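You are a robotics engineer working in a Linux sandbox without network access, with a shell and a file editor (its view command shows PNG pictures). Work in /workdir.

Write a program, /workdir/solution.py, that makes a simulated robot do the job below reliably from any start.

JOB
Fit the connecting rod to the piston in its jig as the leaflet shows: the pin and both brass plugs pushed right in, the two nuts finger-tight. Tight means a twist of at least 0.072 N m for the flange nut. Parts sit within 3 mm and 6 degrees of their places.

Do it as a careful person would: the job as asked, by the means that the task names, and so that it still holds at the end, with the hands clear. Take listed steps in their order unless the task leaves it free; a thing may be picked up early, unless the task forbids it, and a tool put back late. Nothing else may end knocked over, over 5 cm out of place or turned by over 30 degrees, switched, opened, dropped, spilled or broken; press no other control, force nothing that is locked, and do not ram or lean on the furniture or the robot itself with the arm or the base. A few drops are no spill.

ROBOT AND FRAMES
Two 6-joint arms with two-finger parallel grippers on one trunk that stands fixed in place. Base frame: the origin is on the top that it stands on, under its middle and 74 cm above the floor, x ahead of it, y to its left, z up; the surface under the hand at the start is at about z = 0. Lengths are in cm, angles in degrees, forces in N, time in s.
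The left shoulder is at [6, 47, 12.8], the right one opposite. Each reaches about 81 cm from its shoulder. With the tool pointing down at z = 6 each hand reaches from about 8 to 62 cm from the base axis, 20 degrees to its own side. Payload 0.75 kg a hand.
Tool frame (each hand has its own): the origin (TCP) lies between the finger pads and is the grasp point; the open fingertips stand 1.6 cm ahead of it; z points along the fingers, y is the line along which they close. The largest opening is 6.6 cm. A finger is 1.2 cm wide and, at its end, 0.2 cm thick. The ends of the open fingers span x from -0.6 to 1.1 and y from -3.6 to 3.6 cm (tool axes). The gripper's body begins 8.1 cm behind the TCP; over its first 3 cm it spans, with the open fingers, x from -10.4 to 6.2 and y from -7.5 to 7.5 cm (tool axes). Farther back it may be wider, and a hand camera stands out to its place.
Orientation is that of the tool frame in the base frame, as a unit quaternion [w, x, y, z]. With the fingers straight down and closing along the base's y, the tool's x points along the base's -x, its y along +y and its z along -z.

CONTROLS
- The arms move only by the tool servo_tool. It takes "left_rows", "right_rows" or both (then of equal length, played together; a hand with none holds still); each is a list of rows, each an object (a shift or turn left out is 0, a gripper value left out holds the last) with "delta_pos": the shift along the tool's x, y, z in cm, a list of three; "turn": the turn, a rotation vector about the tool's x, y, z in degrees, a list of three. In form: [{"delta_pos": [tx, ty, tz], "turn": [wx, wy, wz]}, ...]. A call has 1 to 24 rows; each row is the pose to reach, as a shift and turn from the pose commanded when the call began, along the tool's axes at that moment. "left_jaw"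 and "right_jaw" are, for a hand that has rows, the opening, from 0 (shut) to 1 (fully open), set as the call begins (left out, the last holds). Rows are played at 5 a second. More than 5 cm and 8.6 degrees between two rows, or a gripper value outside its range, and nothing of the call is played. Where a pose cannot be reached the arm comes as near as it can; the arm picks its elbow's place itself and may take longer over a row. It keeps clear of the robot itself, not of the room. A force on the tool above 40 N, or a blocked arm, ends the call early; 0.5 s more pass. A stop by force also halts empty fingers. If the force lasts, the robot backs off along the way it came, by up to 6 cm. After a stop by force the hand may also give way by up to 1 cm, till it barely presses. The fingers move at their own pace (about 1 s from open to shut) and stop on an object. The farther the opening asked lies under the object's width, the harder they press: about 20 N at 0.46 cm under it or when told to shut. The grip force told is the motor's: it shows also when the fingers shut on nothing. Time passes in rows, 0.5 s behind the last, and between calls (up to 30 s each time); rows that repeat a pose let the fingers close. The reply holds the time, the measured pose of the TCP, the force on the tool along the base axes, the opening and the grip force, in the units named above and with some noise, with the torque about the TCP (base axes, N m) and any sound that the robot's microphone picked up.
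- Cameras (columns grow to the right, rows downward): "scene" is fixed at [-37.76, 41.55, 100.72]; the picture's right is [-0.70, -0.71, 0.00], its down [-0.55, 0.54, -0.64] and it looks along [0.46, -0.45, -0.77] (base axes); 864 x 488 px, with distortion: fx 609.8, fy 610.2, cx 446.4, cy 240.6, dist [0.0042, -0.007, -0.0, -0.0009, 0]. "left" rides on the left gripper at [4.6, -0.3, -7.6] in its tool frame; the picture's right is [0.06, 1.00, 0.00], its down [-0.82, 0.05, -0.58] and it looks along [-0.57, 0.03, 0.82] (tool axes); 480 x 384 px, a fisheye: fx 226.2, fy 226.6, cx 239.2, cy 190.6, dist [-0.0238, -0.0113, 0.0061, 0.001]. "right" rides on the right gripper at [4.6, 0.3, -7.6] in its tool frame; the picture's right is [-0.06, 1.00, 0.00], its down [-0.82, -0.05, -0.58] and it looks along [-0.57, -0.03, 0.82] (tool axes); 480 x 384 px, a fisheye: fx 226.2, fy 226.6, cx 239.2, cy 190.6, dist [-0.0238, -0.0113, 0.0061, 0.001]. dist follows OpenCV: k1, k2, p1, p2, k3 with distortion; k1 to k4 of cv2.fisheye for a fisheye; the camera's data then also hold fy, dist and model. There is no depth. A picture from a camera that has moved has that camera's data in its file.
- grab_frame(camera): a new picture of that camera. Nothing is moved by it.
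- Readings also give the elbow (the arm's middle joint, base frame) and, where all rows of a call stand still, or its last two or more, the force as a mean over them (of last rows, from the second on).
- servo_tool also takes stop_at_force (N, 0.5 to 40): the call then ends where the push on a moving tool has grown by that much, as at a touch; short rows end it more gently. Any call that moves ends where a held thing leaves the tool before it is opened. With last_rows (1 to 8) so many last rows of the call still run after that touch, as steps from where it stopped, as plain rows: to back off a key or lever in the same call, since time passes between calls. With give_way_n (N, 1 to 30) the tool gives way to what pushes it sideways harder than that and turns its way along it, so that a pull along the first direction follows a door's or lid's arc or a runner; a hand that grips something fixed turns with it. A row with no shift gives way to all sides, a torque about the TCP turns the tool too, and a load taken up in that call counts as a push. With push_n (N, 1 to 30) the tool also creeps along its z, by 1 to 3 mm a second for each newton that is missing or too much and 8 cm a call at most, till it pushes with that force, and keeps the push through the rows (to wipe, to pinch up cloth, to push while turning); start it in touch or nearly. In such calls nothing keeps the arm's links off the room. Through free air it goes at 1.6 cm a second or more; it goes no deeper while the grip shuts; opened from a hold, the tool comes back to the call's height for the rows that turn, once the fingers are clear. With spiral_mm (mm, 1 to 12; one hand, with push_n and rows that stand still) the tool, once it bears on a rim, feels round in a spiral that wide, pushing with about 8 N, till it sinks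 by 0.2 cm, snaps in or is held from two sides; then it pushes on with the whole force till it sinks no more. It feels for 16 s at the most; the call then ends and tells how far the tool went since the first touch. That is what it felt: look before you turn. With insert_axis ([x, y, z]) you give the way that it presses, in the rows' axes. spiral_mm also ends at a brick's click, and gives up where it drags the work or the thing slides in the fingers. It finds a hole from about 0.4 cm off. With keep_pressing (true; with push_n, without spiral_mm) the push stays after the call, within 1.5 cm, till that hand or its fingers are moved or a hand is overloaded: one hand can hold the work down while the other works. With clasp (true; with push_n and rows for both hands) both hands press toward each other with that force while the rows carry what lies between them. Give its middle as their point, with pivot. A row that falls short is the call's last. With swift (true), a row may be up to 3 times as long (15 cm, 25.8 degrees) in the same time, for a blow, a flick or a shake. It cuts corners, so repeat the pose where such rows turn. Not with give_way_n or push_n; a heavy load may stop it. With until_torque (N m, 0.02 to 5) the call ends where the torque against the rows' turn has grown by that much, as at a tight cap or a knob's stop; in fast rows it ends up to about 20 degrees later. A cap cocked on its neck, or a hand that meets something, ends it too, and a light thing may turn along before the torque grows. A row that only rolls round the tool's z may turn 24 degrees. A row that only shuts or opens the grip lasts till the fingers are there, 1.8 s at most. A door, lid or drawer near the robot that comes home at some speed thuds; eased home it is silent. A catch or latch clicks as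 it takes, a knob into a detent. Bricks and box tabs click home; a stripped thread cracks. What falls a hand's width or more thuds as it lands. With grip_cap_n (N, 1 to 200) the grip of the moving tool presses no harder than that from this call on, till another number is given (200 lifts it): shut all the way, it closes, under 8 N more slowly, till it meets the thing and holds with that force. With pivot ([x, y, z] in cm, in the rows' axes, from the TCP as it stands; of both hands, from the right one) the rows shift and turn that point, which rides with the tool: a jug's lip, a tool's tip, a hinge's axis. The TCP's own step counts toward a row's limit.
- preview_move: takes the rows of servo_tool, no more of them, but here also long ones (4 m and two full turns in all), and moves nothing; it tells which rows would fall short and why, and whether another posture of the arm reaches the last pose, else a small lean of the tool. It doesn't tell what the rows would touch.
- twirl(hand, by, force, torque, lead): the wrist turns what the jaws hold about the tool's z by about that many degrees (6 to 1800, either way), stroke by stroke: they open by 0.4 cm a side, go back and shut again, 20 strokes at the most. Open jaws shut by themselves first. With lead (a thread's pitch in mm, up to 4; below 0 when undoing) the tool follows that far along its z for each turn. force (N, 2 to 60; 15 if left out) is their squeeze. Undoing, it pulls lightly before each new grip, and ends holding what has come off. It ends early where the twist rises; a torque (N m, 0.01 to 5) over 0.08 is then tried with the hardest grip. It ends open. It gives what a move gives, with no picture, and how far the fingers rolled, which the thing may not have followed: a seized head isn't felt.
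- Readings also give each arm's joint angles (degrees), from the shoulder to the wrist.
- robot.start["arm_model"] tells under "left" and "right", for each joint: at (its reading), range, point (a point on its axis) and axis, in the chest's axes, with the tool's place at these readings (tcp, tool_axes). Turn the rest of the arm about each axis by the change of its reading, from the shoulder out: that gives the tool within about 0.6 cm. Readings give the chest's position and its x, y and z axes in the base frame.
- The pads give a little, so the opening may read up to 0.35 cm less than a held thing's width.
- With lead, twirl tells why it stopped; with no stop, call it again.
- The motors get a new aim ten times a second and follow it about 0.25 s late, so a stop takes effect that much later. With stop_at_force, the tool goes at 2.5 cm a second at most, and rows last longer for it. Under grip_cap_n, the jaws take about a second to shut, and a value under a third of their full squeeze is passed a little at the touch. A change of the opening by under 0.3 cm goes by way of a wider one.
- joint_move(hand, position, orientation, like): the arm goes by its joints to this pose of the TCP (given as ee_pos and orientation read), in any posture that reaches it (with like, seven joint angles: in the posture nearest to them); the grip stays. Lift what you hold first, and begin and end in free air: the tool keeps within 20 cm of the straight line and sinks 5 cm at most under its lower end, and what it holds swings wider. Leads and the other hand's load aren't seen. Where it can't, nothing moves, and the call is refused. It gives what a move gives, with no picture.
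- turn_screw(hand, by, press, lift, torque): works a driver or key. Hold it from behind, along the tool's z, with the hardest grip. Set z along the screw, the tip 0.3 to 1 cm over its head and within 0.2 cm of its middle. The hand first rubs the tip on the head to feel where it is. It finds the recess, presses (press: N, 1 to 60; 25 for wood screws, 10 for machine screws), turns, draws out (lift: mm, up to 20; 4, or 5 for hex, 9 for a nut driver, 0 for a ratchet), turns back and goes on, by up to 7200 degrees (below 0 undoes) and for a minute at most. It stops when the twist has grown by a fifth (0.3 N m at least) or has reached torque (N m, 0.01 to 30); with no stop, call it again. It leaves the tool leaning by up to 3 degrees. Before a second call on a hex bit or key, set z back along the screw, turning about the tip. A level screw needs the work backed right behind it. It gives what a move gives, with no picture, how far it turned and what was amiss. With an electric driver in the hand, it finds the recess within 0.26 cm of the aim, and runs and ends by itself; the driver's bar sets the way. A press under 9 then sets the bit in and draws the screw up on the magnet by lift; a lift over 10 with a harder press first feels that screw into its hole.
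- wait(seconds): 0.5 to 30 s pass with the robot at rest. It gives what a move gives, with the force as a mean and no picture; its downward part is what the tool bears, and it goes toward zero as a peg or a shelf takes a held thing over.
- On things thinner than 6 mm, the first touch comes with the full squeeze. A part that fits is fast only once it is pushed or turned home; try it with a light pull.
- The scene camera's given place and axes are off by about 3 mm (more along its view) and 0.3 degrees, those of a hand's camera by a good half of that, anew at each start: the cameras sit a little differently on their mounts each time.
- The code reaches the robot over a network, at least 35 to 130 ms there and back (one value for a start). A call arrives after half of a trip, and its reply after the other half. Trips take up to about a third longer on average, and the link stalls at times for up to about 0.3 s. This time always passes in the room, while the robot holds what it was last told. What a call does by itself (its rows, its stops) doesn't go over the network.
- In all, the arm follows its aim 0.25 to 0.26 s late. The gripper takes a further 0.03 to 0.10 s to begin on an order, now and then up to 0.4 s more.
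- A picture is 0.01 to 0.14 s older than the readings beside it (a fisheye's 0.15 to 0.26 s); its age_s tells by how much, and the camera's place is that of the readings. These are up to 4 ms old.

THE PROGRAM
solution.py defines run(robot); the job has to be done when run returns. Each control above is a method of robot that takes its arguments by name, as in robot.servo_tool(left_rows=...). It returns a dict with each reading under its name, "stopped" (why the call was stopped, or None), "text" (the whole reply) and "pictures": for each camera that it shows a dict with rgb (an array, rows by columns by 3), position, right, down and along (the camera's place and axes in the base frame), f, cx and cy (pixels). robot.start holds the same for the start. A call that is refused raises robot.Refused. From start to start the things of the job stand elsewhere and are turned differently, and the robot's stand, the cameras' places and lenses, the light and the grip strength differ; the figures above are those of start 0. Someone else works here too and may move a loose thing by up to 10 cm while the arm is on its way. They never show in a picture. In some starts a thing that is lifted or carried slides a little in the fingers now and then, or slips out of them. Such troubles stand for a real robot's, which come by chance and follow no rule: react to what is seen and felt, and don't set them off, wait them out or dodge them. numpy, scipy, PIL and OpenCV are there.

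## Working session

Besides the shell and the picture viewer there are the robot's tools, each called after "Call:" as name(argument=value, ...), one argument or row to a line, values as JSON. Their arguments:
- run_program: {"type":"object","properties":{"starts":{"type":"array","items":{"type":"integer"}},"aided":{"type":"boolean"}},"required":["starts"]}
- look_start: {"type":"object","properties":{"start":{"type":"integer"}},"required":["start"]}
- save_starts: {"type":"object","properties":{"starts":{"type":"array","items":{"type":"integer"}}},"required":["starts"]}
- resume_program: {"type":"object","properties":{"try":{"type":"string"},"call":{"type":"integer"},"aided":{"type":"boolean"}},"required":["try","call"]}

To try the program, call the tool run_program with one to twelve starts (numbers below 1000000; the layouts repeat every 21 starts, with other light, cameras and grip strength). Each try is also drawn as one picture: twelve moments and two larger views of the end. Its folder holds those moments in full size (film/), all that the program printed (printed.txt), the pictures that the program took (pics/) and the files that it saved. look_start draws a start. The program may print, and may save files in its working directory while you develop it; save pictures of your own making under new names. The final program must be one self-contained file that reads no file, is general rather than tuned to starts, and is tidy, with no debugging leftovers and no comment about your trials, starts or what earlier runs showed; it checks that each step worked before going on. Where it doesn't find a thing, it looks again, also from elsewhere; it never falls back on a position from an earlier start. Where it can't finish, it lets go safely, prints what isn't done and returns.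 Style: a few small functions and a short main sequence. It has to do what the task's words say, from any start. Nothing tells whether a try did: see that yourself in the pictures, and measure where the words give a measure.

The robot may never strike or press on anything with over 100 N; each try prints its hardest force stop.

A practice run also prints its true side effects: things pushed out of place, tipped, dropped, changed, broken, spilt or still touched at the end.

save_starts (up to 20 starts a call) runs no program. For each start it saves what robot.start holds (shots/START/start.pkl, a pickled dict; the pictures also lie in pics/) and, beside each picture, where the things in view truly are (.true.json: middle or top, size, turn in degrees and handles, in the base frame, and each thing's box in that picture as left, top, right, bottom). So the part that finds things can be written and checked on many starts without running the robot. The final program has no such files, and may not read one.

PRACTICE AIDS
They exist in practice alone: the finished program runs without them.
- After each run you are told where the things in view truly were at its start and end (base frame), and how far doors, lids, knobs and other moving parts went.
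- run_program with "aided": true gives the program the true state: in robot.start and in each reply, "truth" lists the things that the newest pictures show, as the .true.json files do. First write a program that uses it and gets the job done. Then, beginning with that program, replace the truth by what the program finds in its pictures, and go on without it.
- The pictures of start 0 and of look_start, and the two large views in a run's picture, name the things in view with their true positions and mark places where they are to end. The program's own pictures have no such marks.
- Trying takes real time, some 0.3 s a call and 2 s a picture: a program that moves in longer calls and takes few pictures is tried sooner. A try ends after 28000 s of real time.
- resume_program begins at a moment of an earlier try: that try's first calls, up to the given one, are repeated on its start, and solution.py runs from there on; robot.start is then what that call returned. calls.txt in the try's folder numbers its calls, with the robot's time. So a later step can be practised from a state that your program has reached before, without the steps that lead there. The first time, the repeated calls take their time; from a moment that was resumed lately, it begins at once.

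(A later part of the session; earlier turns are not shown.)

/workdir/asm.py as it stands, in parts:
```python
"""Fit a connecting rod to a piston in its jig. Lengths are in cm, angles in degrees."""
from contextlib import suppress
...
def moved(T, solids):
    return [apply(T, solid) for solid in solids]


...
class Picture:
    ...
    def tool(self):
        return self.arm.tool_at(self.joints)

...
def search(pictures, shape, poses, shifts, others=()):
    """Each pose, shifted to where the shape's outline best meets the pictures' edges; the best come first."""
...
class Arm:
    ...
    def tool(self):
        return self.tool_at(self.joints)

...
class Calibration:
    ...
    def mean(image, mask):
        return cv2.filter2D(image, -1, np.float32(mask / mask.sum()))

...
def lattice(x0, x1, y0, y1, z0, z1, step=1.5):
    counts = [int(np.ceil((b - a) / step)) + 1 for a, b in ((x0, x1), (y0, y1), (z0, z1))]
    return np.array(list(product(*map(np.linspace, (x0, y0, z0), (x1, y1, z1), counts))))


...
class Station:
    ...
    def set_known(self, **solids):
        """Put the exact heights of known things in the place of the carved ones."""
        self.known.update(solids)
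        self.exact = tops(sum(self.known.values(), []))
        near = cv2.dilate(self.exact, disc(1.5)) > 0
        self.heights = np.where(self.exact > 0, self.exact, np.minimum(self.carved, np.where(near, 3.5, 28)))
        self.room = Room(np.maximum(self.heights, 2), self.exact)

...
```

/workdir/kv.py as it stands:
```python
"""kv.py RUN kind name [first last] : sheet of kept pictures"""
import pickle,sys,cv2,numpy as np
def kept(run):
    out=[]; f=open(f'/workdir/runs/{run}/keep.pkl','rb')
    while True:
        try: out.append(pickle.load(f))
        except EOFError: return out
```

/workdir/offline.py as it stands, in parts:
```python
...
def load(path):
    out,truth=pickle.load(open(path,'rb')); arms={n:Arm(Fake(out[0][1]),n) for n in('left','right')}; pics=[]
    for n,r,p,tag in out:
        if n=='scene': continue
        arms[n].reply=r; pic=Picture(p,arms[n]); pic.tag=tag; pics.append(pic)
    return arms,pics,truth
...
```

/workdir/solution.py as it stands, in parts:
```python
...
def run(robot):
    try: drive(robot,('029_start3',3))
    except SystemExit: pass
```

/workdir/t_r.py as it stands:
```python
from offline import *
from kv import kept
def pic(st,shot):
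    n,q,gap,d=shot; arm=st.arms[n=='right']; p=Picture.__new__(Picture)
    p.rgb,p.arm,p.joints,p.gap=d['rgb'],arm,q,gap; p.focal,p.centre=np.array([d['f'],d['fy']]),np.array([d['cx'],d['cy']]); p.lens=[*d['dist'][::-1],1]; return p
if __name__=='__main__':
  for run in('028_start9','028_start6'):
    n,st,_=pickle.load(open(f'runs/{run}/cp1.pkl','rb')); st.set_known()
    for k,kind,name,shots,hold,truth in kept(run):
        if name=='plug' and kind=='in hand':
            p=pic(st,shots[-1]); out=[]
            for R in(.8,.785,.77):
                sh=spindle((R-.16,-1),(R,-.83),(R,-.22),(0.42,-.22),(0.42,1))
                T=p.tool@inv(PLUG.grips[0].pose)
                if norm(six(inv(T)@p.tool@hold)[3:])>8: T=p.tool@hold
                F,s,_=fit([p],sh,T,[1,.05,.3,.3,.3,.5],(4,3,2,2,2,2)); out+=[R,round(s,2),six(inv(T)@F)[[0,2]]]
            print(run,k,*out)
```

```bash
cd /workdir && cat > t_off.py <<'EOF'
from t_r import *
import sys
def variants(st,p,others):
    jig=st.jig
    starts=[jig,*search([p],JIG,[jig],lattice(*[-0.6,0.6]*3,0.18),others)]
    T=max([fit([p],JIG,T,[1,1,1,.15,.15,.15],(6,4,3,2,2),others) for T in starts],key=itemgetter(1))[0]
    def turn(T,sp):
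        t=search([p],PISTON,[T@Rz(y) for y in range(-6,7)],np.zeros((1,3)),others)[0]
        return fit([p],PISTON,t,sp,(2,2,2),others)[0]
    T2=fit([p],JIG,T,[1,1,1,1,1,1],(3,2,2),others)[0]
    return {'cur':turn(T,[.005]*3+[.02,.02,2]),'free':turn(T2,[.005]*3+[.02,.02,2]),'loc':turn(T,[.1]*3+[.02,.02,2]),'freeloc':turn(T2,[.1]*3+[.02,.02,2])},six(inv(T)@T2)[3:]
res={}
for run in['029_start0','029_start2','029_start3','029_start4','029_start5','029_start6','029_start9']:
    n,st,_=pickle.load(open(f'runs/{run}/cp1.pkl','rb')); st.set_known()
    for k,kind,name,shots,hold,truth in kept(run):
        if name in('plug','pin') and kind=='in hand':
            p=pic(st,shots[-1]); part=PLUG if name=='plug' else PIN; P=p.tool@hold
            if abs(P[2,3]-7.2)>1 or norm(P[:2,3]-st.jig[:2,3])>8 or 'piston' not in truth: continue
            pis=truth['piston'][0]; t=min([np.array(x['centre']) for x in truth['pin plug' if name=='plug' else 'gudgeon pin']],key=lambda c:norm(c-P[:3,3]))
            yaw=pis['yaw']+180*(np.cos(np.radians(pis['yaw']))*P[0,0]+np.sin(np.radians(pis['yaw']))*P[1,0]<0)
            true_mouth=at(*pis['centre'][:2],7.2)@Rz(yaw)@at(-2.8)
            others=st.known[ROD.name]+moved(P,part.shape.solids)
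            vs,rot=variants(st,p,others); line_=[]
            for key,T in vs.items():
                T=T@Rz(180*(T[:3,0]@P[:3,0]<0))@at(-2.8,0,7.2)
                e=true_mouth[:3,:3].T@((P[:3,3]-T[:3,3])-(t-true_mouth[:3,3])); res.setdefault(key,[]).append(e); line_+=[key,e]
            print(run[4:],k,name,p.arm.name,rot,*line_)
for k,v in res.items(): v=np.array(v); print(k,v.mean(0),v.std(0))
EOF
time python t_off.py | sed -E 's/ +/ /g'
```

```text
start0 363 pin right [-0.14 -0.06 -0.29] cur [-0.08 0.03 0.08] free [-0.07 0.03 0.08] loc [-0.1 0.02 0.07] freeloc [-0.1 0.02 0.07]
start0 375 pin right [-0.28 0.04 -0.45] cur [ 0.07 0.02 -0.1 ] free [ 0.07 0.02 -0.11] loc [ 0.06 0.02 -0.12] freeloc [ 0.06 0.02 -0.12]
start0 562 plug right [-0.09 0.27 -0.48] cur [-0.04 0.02 0.03] free [-0.05 0.02 0.02] loc [-0.06 0.01 0.01] freeloc [-0.05 0.01 0.01]
start0 659 plug left [-0.11 0.4 0.13] cur [-0.07 -0.02 0.06] free [-0.02 -0.01 0.06] loc [-0.07 -0.02 0.06] freeloc [-0.05 -0.01 0.06]
start2 114 pin right [ 0.12 -0.28 -0.09] cur [0.04 0.01 0.02] free [0.07 0.06 0.02] loc [ 0.05 -0.03 -0. ] freeloc [0.04 0.04 0.01]
start2 169 plug right [ 0.15 -0.27 -0.24] cur [-0.11 0.32 -0.03] free [-0.11 0.32 -0.03] loc [-0.13 0.32 -0.04] freeloc [-0.15 0.32 -0.04]
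start2 179 plug right [ 0.14 -0.24 -0.08] cur [-0.07 0.06 -0.05] free [-0.04 0.06 -0.04] loc [-0.09 0.05 -0.07] freeloc [-0.07 0.05 -0.07]
start2 283 plug left [ 0.38 0.41 -0.35] cur [ 0.1 0.07 -0.05] free [ 0.14 0.09 -0.06] loc [ 0.09 0.07 -0.05] freeloc [ 0.1 0.09 -0.05]
start2 353 plug left [-0.24 -0.3 -0.24] cur [ 0.12 -0.05 -0.05] free [ 0.07 -0.07 -0.05] loc [ 0.1 -0.05 -0.05] freeloc [ 0.07 -0.09 -0.05]
start3 131 pin left [-0.03 -0.11 0.23] cur [ 0.12 -0.08 -0.07] free [ 0.1 -0.08 -0.07] loc [ 0.12 -0.08 -0.09] freeloc [ 0.12 -0.08 -0.09]
start3 190 plug left [ 0.02 0.25 -0.06] cur [-0.05 -0.08 0.02] free [-0.05 -0.07 0.03] loc [-0.07 -0.08 -0. ] freeloc [-0.09 -0.08 0.01]
start3 286 plug right [ 0.13 -0.12 0.04] cur [-0.14 -0.07 0.17] free [-0.14 -0.08 0.17] loc [-0.15 -0.09 0.14] freeloc [-0.16 -0.08 0.15]
start3 299 plug right [0.18 0.08 0.05] cur [-0.13 -0.06 0.04] free [-0.18 -0.07 0.05] loc [-0.14 -0.06 0.03] freeloc [-0.18 -0.07 0.03]
start3 309 plug right [ 0.16 -0.11 0.08] cur [-0.1 -0.01 0.21] free [-0.13 -0.01 0.21] loc [-0.08 -0.01 0.18] freeloc [-0.11 -0.02 0.19]
start3 318 plug right [ 0.14 -0.3 0.12] cur [-0.25 -0.12 0.12] free [-0.23 -0.12 0.13] loc [-0.23 -0.12 0.1 ] freeloc [-0.23 -0.12 0.11]
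start3 329 plug right [ 0.2 -0.17 0.23] cur [-0.25 -0.04 0.09] free [-0.24 -0.05 0.1 ] loc [-0.22 -0.04 0.08] freeloc [-0.22 -0.05 0.08]
start3 338 plug right [ 0.25 -0.36 0.18] cur [-0.18 -0.04 0.09] free [-0.15 -0.09 0.1 ] loc [-0.15 -0.05 0.08] freeloc [-0.11 -0.09 0.08]
start3 377 plug right [ 0.17 -0.07 0.14] cur [-0.2 -0.07 0.06] free [-0.2 -0.08 0.06] loc [-0.21 -0.07 0.03] freeloc [-0.22 -0.08 0.04]
start3 387 plug right [ 0.11 -0.3 0.25] cur [-0.13 0.05 0.04] free [-0.11 -0.06 0.05] loc [-0.11 0.03 0.02] freeloc [-0.1 -0.06 0.03]
start3 400 plug right [ 0.07 -0.38 0.18] cur [-0.15 0. 0.02] free [-0.13 0. 0.03] loc [-0.12 -0. -0.01] freeloc [-0.12 -0. 0. ]
start3 410 plug right [ 0.25 -0.37 0.27] cur [-0.21 0.01 0.1 ] free [-0.18 -0. 0.11] loc [-0.21 0.01 0.1 ] freeloc [-0.18 0. 0.1 ]
start3 419 plug right [ 0.1 -0.51 0.41] cur [-0.22 -0.09 0.14] free [-0.2 -0.09 0.16] loc [-0.2 -0.09 0.14] freeloc [-0.18 -0.1 0.14]
start3 428 plug right [ 0.16 -0.65 0.45] cur [-0.18 -0.05 0.08] free [-0.13 -0.02 0.1 ] loc [-0.15 -0.04 0.06] freeloc [-0.1 -0.01 0.08]
start3 470 plug right [0.25 0.05 0.22] cur [-0.29 -0.03 -0.02] free [-0.29 -0.06 -0.02] loc [-0.32 -0.04 -0.04] freeloc [-0.31 -0.07 -0.04]
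start4 264 pin left [-0.11 0.03 0.02] cur [0.01 0.03 0.2 ] free [0.02 0.04 0.2 ] loc [0.01 0.03 0.19] freeloc [0. 0.04 0.19]
start4 330 plug left [-0.2 0.38 -0.1 ] cur [-0.13 0.03 0.02] free [-0.07 0.03 0.03] loc [-0.1 0.04 0.01] freeloc [-0.08 0.04 0.01]
start4 403 plug left [-0.1 0.21 0.16] cur [-0.22 0.04 0.12] free [-0.21 0.04 0.12] loc [-0.25 0.03 0.1 ] freeloc [-0.24 0.03 0.11]
start4 536 plug right [0.52 0.13 0.42] cur [-0.1 0.02 0.02] free [-0.1 0.02 0. ] loc [-0.07 0.02 -0.02] freeloc [-0.1 0.02 -0.01]
start5 168 pin left [-0.06 0.58 0.05] cur [-0.18 -0.03 0.05] free [-0.11 -0.03 0.05] loc [-0.16 -0.03 0.02] freeloc [-0.15 -0.03 0.03]
start5 178 pin left [-0.01 0.37 -0.01] cur [-0.05 0.09 -0.03] free [-0.01 0.11 -0.03] loc [-0.05 0.04 -0.05] freeloc [-0.03 0.04 -0.05]
start5 268 plug left [-0.43 0.57 0.36] cur [-0.02 -0.11 -0.06] free [ 0.05 -0.1 -0.07] loc [ 0.03 -0.1 -0.1 ] freeloc [ 0.05 -0.1 -0.09]
start5 319 plug left [-0.16 0.31 0.21] cur [-0.16 0.01 0.07] free [-0.14 -0. 0.07] loc [-0.23 0.01 0.05] freeloc [-0.23 -0. 0.06]
start6 121 pin left [-0.19 0.52 0.13] cur [0.16 0.05 0.03] free [0.22 0.06 0.03] loc [0.17 0.06 0.01] freeloc [0.19 0.06 0.02]
start6 206 plug left [ 0.04 0.27 -0.08] cur [-0.16 0.03 -0.01] free [-0.12 0.02 -0.01] loc [-0.13 0.02 -0.03] freeloc [-0.12 0.02 -0.03]
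start6 217 plug left [-0.18 0.4 0.18] cur [-0.1 0.05 0. ] free [-0.06 0.05 -0. ] loc [-0.06 0.04 -0.03] freeloc [-0.04 0.05 -0.03]
start6 310 plug right [ 0.35 -0.56 0.39] cur [-0.06 -0.03 -0.04] free [ 0.01 -0.03 -0.03] loc [-0.03 -0.03 -0.07] freeloc [-0.02 -0.03 -0.06]
start6 383 plug right [-0.24 -0.57 -0.24] cur [-0.08 -0.03 0.07] free [-0.02 -0. 0.07] loc [-0.08 -0.04 0.04] freeloc [-0.03 -0.02 0.05]
start6 392 plug right [-0.06 -0.34 -0.1 ] cur [-0.07 0.03 -0.02] free [-0.03 0.04 -0.02] loc [-0.03 0.03 -0.04] freeloc [-0.02 0.03 -0.04]
start6 403 plug right [-0.25 -0.51 -0.14] cur [-0.03 -0.02 0. ] free [ 0.02 -0.03 -0. ] loc [-0.04 -0.01 -0.02] freeloc [-0.03 -0.02 -0.01]
start6 414 plug right [-0.3 -0.66 -0.18] cur [-0.08 -0.03 0.05] free [ 0. -0.02 0.04] loc [-0.06 -0.03 0.02] freeloc [-0.03 -0.03 0.03]
start6 517 plug right [-0.06 -0.53 -0.07] cur [-0.1 0.11 0.09] free [-0.04 0.12 0.09] loc [-0.08 0.1 0.07] freeloc [-0.07 0.1 0.08]
start6 526 plug right [-0.14 -0.51 -0.13] cur [-0.11 0.02 -0.03] free [-0.05 0.02 -0.03] loc [-0.05 0.02 -0.07] freeloc [-0.02 0.02 -0.06]
start6 535 plug right [-0.07 -0.37 -0.09] cur [-0.12 -0.02 0.04] free [-0.08 -0.02 0.04] loc [-0.14 -0.01 0.01] freeloc [-0.11 -0.02 0.01]
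start6 545 plug right [-0.08 -0.28 -0.08] cur [-0.13 0.04 -0.02] free [-0.09 0.05 -0.02] loc [-0.12 0.05 -0.04] freeloc [-0.09 0.05 -0.04]
start6 607 plug right [-0.07 -0.16 -0.17] cur [-0.09 0.07 0.07] free [-0.08 0.07 0.07] loc [-0.08 0.06 0.06] freeloc [-0.08 0.06 0.06]
start9 98 pin left [-0.14 0.35 0.2 ] cur [ 0.04 -0.02 0.02] free [ 0.07 -0.02 0.03] loc [ 0.06 -0.04 0. ] freeloc [ 0.07 -0.04 0. ]
start9 145 plug left [-0.1 0.31 0.26] cur [-0.04 -0.07 -0. ] free [-0.03 -0.08 0.01] loc [-0.04 -0.07 -0.02] freeloc [-0.04 -0.07 -0.01]
start9 231 plug right [-0.04 0.1 -0.12] cur [-0.22 0.06 -0.01] free [-0.23 0.05 -0.02] loc [-0.21 0.05 -0.03] freeloc [-0.21 0.05 -0.04]
cur [-0.09 0. 0.03] [0.1 0.07 0.07]
free [-0.07 0. 0.04] [0.11 0.07 0.07]
loc [-0.09 -0. 0.01] [0.1 0.07 0.07]
freeloc [-0.08 -0. 0.02] [0.1 0.07 0.07]
real	0m37.056s
user	0m55.496s
sys	0m0.596s
```

View /workdir/runs/033_start3/film.png

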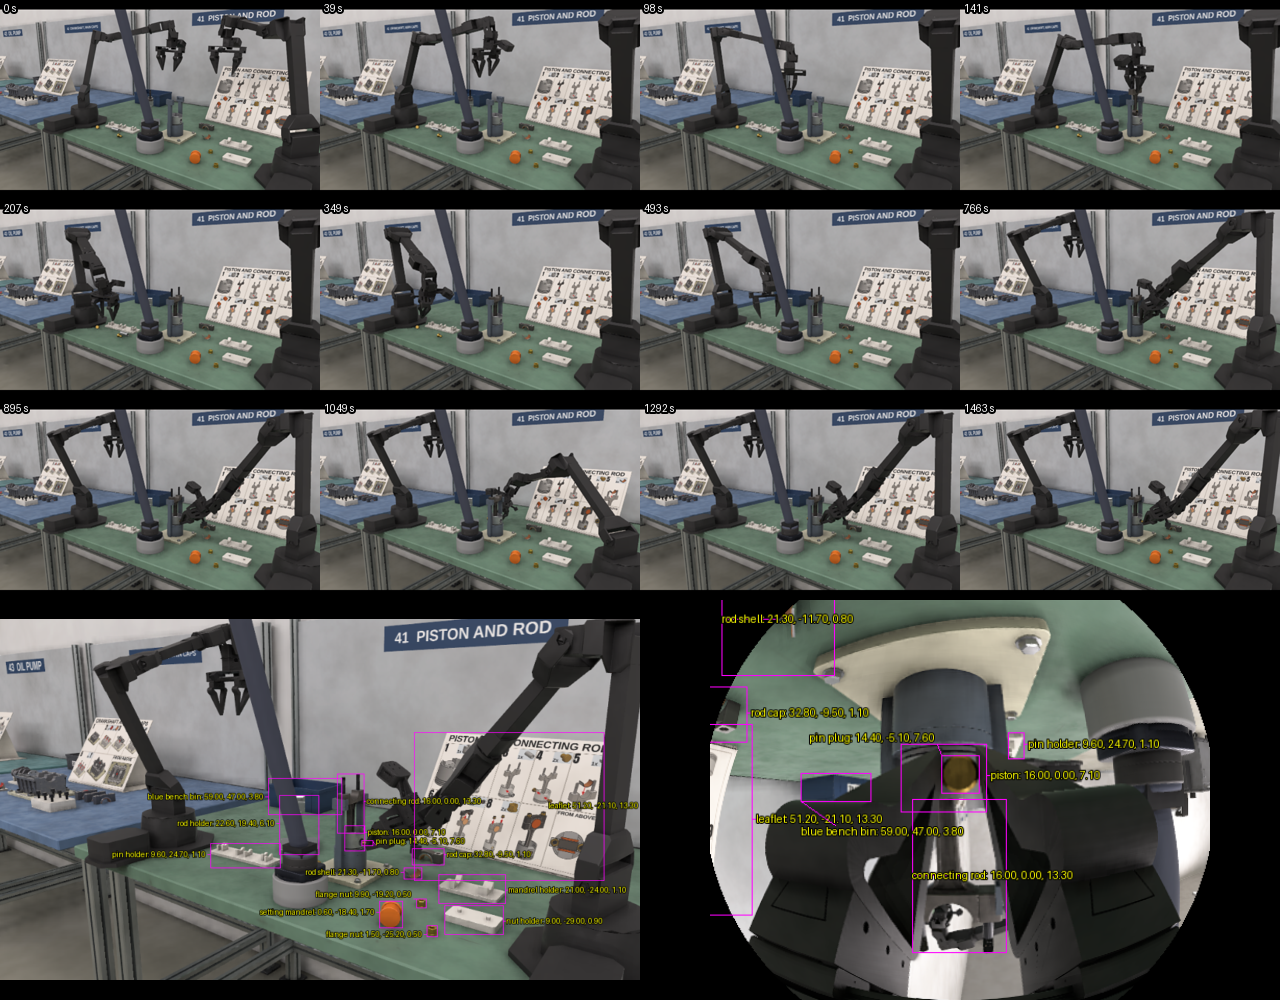

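```bash
cd /workdir && awk -F'[][ ]' '$2>=515 && $2<=523' runs/033_start3/log.txt | sed -E 's/ +/ /g' | cut -c1-200; sed -n '513,524p' runs/033_start3/calls.txt; ls runs/033_start3/film runs/033_start3/pics | head -30; grep -h "leant\|robot's body" runs/029_*/log.txt | cut -c1-220
```

```text
[515 903s] !! servo_tool ['stopped in row 4 (right hand): the force on the tool passed its limit at 44 N (the readings are from after the stop); the commanded pose is now the measured one']
[515 903s] TROUBLE plug the right arm was stopped: stopped in row 4 (right hand): the force on the tool passed its limit at 44 N (the readings are from after the stop); the commanded pose is now the m
[515 903s] route 31 38.71 8.81
[518 912s] !! servo_tool ['the right forearm leant on something, up to 6 N']
[519 912s] in hand plug 1.42 [ 0.27 0.01 0. -0.01 0.39 0.23 0.05 16.81] False TRUE [([31.9, 5.7, 3.4], -180.0, 69), ([16.0, 2.7, 7.2], 89.0, 13)]
[520 915s] !! servo_tool ['the right forearm leant on something, up to 43 N', 'hardest press of base, trunk or arm so far: 43 N']
[520 915s] settle [-3.11 -0.82 -4.98] [ 1.15 -0.47 -7.53]
[521 916s] !! servo_tool ['the right forearm leant on something, up to 47 N', 'hardest press of base, trunk or arm so far: 47 N', 'stopped in row 3 (right hand): the arm was blocked (forearm on someth
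[521 916s] TROUBLE plug the right arm was stopped: stopped in row 3 (right hand): the arm was blocked (forearm on something outside); the commanded pose is now the measured one
[521 916s] route 29 0.0 0.0
[522 922s] !! servo_tool ['hardest press of base, trunk or arm so far: 47 N']
[523 924s] !! servo_tool ['hardest press of base, trunk or arm so far: 47 N']
513 900.2 s servo_tool
514 901.5 s servo_tool
515 903.1 s servo_tool
516 908.9 s servo_tool
517 910.9 s servo_tool
518 912.2 s servo_tool
519 912.3 s grab_frame
520 915.1 s servo_tool
521 916.1 s servo_tool
522 922.0 s servo_tool
523 923.6 s servo_tool
524 924.9 s servo_tool
runs/033_start3/film:
00_0s.png
01_39s.png
02_98s.png
03_141s.png
04_207s.png
05_349s.png
06_493s.png
07_766s.png
08_895s.png
09_1049s.png
10_1292s.png
11_1463s.png

runs/033_start3/pics:
248_left.json
248_left.png
253_right.json
253_right.png
255_right.json
255_right.png
257_right.json
257_right.png
261_left.json
261_left.png
263_left.json
263_left.png
265_left.json
265_left.png
267_left.json
[845 1815s] !! servo_tool ["right hand out of reach, approached as far as the arm can: row 5 (row 5: the arm would meet the robot's body; short by 0.7 cm and 1.0 degrees)"]
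[853 1841s] !! servo_tool ["right hand out of reach, approached as far as the arm can: row 14 (row 14: the arm would meet the robot's body; short by 1.7 cm and 4.0 degrees)"]
[862 1873s] !! servo_tool ["right hand out of reach, approached as far as the arm can: row 3 (row 3: the arm would meet the robot's body; short by 2.4 cm and 3.0 degrees)"]
[882 1942s] !! servo_tool ["right hand out of reach, approached as far as the arm can: row 4 (row 4: the arm would meet the robot's body; short by 0.8 cm and 1.0 degrees)"]
[895 1971s] !! servo_tool ["right hand out of reach, approached as far as the arm can: row 2 (row 2: the arm would meet the robot's body; short by 0.4 cm and 0.0 degrees)"]
[481 1185s] !! servo_tool ["right hand out of reach, approached as far as the arm can: row 4 (row 4: the arm would meet the robot's body; short by 2.4 cm and 0.0 degrees)"]
[726 1665s] !! servo_tool ["right hand out of reach, approached as far as the arm can: row 22 (row 22: the arm would meet the robot's body; short by 0.4 cm and 0.0 degrees)"]
[120 277s] !! servo_tool ["left hand out of reach, approached as far as the arm can: row 7 (row 7: the arm would meet the robot's body; short by 0.3 cm and 0.0 degrees)"]
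[208 429s] !! servo_tool ['the left forearm leant on something, up to 5 N']
```

```bash
cd /workdir && L=$(grep -n "STEP rod shell" runs/029_start0/log.txt | cut -d: -f1); tail -n +$L runs/029_start0/log.txt > /tmp/l.txt; grep -vE "sighting|route [0-9]+ 0.0 0.0|look for|settle|holder|advance|hover|views|jig off|stroke" /tmp/l.txt | sed -E 's/ +/ /g; s/connecting rod/rod/' | cut -c1-200 | head -90
```

```text
[702 1525s] === STEP rod shell
[709 1542s] spot rod shell 0.58 0.4 0 [ 17.11 7.48 1.75 0.15 -0.04 -56.31]
[709 1542s] choose rod shell direct 1.88 seat 0.0 detour -8.12 None
[711 1547s] last look rod shell 0.45 [-0.07 -0.02 -0.02] [ 0.15 -0.33 0.37] TRUE [([17.4, 7.5, 0.8], 124.0, 0)]
[719 1559s] gripped rod shell 1.8 [-0.11 -0. -0.12 -0.13 -0.13 -0.13]
[721 1561s] in hand rod shell 1.8 [ 0.52 -0. 0.04 -0.21 0.54 -0.2 0.3 -2.44] True TRUE [([17.4, 6.9, 4.3], 124.0, 2)]
[721 1561s] route 26 7.07 0.5
[725 1569s] in hand rod shell 1.8 [ 0.5 -0.03 0.06 -0.41 0.48 -0.1 0.15 -1.4 ] True TRUE [([16.4, -4.9, 18.2], -90.0, 2)]
[732 1580s] inserted rod shell -0.05 (0, 0) [ 0.02 1.19 -0.73] [0.02 0.01 0.45] TRUE [([16.1, -4.9, 16.9], -90.0, 1)]
[738 1591s] examine rod shell 0.42 [-0.01 0.08 0.11 -3.26 -1.01 0.99] TRUE [([16.1, -5.0, 16.4], -90.0, 3)]
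[738 1591s] CHECKPOINT 5 cpu 286.58
[742 1599s] examine rod 0.29 [-0.01 0.07 0.09 -0.37 0.23 -0.18] TRUE [([16.0, -5.0, 13.3], -90.0, 0)]
[742 1599s] === STEP mandrel
[750 1619s] spot mandrel 0.71 0.41 0 [ 16.9 -35.01 1.65 0.01 0.18 -5.26]
[750 1619s] choose mandrel direct 16.19 seat 0.0 detour 6.19 None
[750 1619s] route 33 34.41 3.04
[753 1630s] last look mandrel 0.49 [-0.11 -0.06 -0. ] [ 0.16 0.29 -0.05] TRUE [([17.0, -35.0, 1.7], -5.0, 11)]
[762 1646s] gripped mandrel 2.74 [-0.04 0.14 -0.01 0.34 -0.02 -0.08]
[764 1648s] in hand mandrel 2.74 [ 0.46 0.03 -0.04 1.24 0.47 0.04 -0.04 2.06] True TRUE [([16.8, -35.4, 6.8], -5.0, 11)]
[764 1648s] route 17 5.48 0.3
[767 1654s] in hand mandrel 2.74 [ 0.47 0.01 -0.03 0.72 0.47 0.19 -0.07 16.13] True TRUE [([16.5, -5.0, 20.1], 89.0, 12)]
[781 1678s] inserted mandrel 0.06 (0, 0) [ 0.02 0.48 -0.54] [ 0.01 -0.01 0.11] TRUE [([16.0, -4.9, 17.2], 89.0, 13)]
[787 1689s] examine mandrel 0.45 [ 0.06 0.12 0.1 10.57 -0.49 -0.23] TRUE [([16.0, -4.9, 17.2], 90.0, 11)]
[787 1689s] CHECKPOINT 6 cpu 294.68
[791 1697s] examine rod 0.27 [-0. 0.08 0.08 -0.21 0.49 -0.12] TRUE [([16.0, -5.0, 13.3], -90.0, 0)]
[791 1697s] === STEP rod cap
[798 1716s] spot rod cap 0.42 0.35 0 [ 13.34 -19.57 0.03 -0.26 -0.22 138.09]
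[798 1716s] choose rod cap direct 0.02 seat 0.0 detour -9.98 None
[801 1726s] last look rod cap 0.43 [-0.07 -0. -0.05] [ 0.13 -0.18 -0.07] TRUE [([13.5, -19.4, 1.1], -42.0, 0)]
[809 1740s] gripped rod cap 1.9 [-0.07 -0.06 -0.02 0.02 0.1 -0.15]
[811 1742s] in hand rod cap 1.9 [ 0.56 -0.07 -0. -0.36 0.56 -0.08 -0.03 0.95] True TRUE [([13.4, -20.2, 5.7], -42.0, 2)]
[814 1746s] in hand rod cap 1.9 [ 0.56 0.04 -0.06 0.59 0.56 0.04 -0.06 0.59] True TRUE [([16.3, -5.0, 22.6], -90.0, 1)]
[823 1761s] inserted rod cap 0.05 (0, 0) [-0.09 0.33 1.77] [-0.11 -0.07 0.85] TRUE [([16.1, -5.1, 19.1], -90.0, 0)]
[829 1771s] examine rod cap 0.34 [-0.04 0.09 0.02 -0.29 -0.42 0.09] TRUE [([16.0, -5.0, 18.3], -90.0, 0)]
[829 1771s] CHECKPOINT 7 cpu 301.81
[833 1779s] examine rod 0.24 [-0.02 0.07 0.06 -0.25 0.54 0.16] TRUE [([16.0, -5.0, 13.3], -90.0, 0)]
[833 1779s] === STEP nut
[841 1803s] spot nut 0.65 0.43 0.34 [ 19.9 -43.47 0.07 -0.07 0.02 -166.4 ]
[841 1803s] choose nut direct 26.96 seat 0.48 detour 16.48 None
[841 1803s] route 31 135.44 3.08
[844 1813s] last look nut 0.34 [-0.07 -0.04 -0.01] [ 0.11 -0.2 -1.89] TRUE [([2.8, -18.1, 0.5], 156.0, 0), ([20.1, -43.4, 0.5], -81.0, 0)]
[845 1815s] !! servo_tool ["right hand out of reach, approached as far as the arm can: row 5 (row 5: the arm would meet the robot's body; short by 0.7 cm and 1.0 degrees)"]
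[845 1815s] TROUBLE nut the right arm was stopped: out of reach
[845 1815s] route 21 141.84 2.88
[852 1835s] spot nut 0.6 0.42 0.33 [ 19.91 -43.47 0.01 0.03 0.06 131.84]
[852 1835s] choose nut direct 27.68 seat 0.48 detour 17.2 None
[852 1835s] route 15 106.26 3.25
[853 1841s] !! servo_tool ["right hand out of reach, approached as far as the arm can: row 14 (row 14: the arm would meet the robot's body; short by 1.7 cm and 4.0 degrees)"]
[853 1841s] TROUBLE nut the right arm was stopped: out of reach
[853 1841s] route 28 87.77 2.72
[855 1849s] !! servo_tool ['right hand out of reach, approached as far as the arm can: row 2 (row 2: joint 6 at its end (1 is at the shoulder); short by 0.4 cm and 0.0 degrees)']
[861 1870s] spot nut 0.54 0.4 0.29 [ 19.89 -43.51 0. 0.01 -0.01 -167.99]
[861 1870s] choose nut direct 30.22 seat 0.48 detour 19.73 None
[861 1870s] route 3 65.44 3.89
[862 1873s] !! servo_tool ["right hand out of reach, approached as far as the arm can: row 3 (row 3: the arm would meet the robot's body; short by 2.4 cm and 3.0 degrees)"]
[862 1873s] TROUBLE nut the right arm was stopped: out of reach
[862 1873s] route 44 72.13 2.47
[870 1899s] spot nut 0.6 0.42 0.33 [ 19.9 -43.48 0.03 -0.02 0.03 -171.73]
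[870 1899s] choose nut direct 30.54 seat 0.48 detour 10.97 (np.float64(10.887592674784457), 'right', array([ 35.5, -1. , 0. , 0. , 0. , 150. ]))
[870 1899s] route 43 275.86 2.95
[870 1899s] TROUBLE nut the right arm finds no free way
[878 1927s] spot nut 0.57 0.42 0.33 [ 19.9 -43.46 0.04 -0.01 0.07 -172.12]
[878 1927s] choose nut direct 30.51 seat 0.48 detour 20.03 None
[878 1927s] route 44 139.75 3.53
[881 1941s] last look nut 0.32 [-0.04 -0.04 -0.01] [0.43 0.12 0.32] TRUE [([2.8, -18.1, 0.5], 156.0, 0), ([20.1, -43.4, 0.5], -81.0, 0)]
[882 1942s] !! servo_tool ["right hand out of reach, approached as far as the arm can: row 4 (row 4: the arm would meet the robot's body; short by 0.8 cm and 1.0 degrees)"]
[882 1942s] TROUBLE nut the right arm was stopped: out of reach
[882 1942s] route 5 69.8 3.27
[889 1959s] spot nut 0.61 0.41 0.32 [ 19.91 -43.47 -0.02 -0.01 -0.01 131.9 ]
[889 1959s] choose nut direct 46.49 seat 0.48 detour 18.23 (np.float64(18.182948075777237), 'right', array([ 28.5, -8. , 0. , -0. , -0. , -150. ]))
[889 1959s] route 3 22.15 0.98
[891 1964s] last look nut 0.37 [-0.07 -0.12 -0. ] [-0.08 -0.18 -1.42] TRUE [([2.8, -18.1, 0.5], 156.0, 0), ([20.1, -43.4, 0.5], -81.0, 0)]
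[895 1971s] !! servo_tool ["right hand out of reach, approached as far as the arm can: row 2 (row 2: the arm would meet the robot's body; short by 0.4 cm and 0.0 degrees)"]
[895 1971s] TROUBLE nut the right arm was stopped: out of reach
[895 1971s] route 45 78.79 1.42
[903 1996s] spot nut 0.55 0.41 0.32 [ 19.94 -43.44 -0.01 0. 0.07 -168.84]
[903 1996s] choose nut direct 46.1 seat 0.48 detour 19.52 (np.float64(19.43469414389698), 'right', array([ 35.5, -1. , 0. , 0. , 0. , 150. ]))
[903 1996s] route 4 21.91 0.3
[905 2001s] last look nut 0.35 [-0.13 -0.16 0. ] [-0.3 -0.04 -1.64] TRUE [([2.8, -18.1, 0.5], 156.0, 0), ([20.1, -43.4, 0.5], -81.0, 0)]
[911 2010s] gripped nut 1.37 [-0.06 0.01 -0.06 0.1 -0. 0.04]
[913 2012s] in hand nut 1.37 [ 0.58 -0.06 -0.07 0.44 0.58 -0.07 -0.04 0.19] True TRUE [([2.8, -18.1, 0.5], 156.0, 0), ([19.7, -43.9, 5.7], -81.0, 1)]
[913 2012s] route 51 249.62 5.09
[913 2012s] TROUBLE nut the right arm finds no free way
[913 2012s] route 26 72.33 1.66
[913 2012s] TROUBLE nut the right arm finds no free way
[913 2012s] route 22 162.42 3.51
[913 2012s] TROUBLE nut the right arm finds no free way
[913 2012s] route 38 124.32 1.06
[913 2012s] TROUBLE nut the right arm finds no free way
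[913 2012s] route 46 166.86 1.46
```

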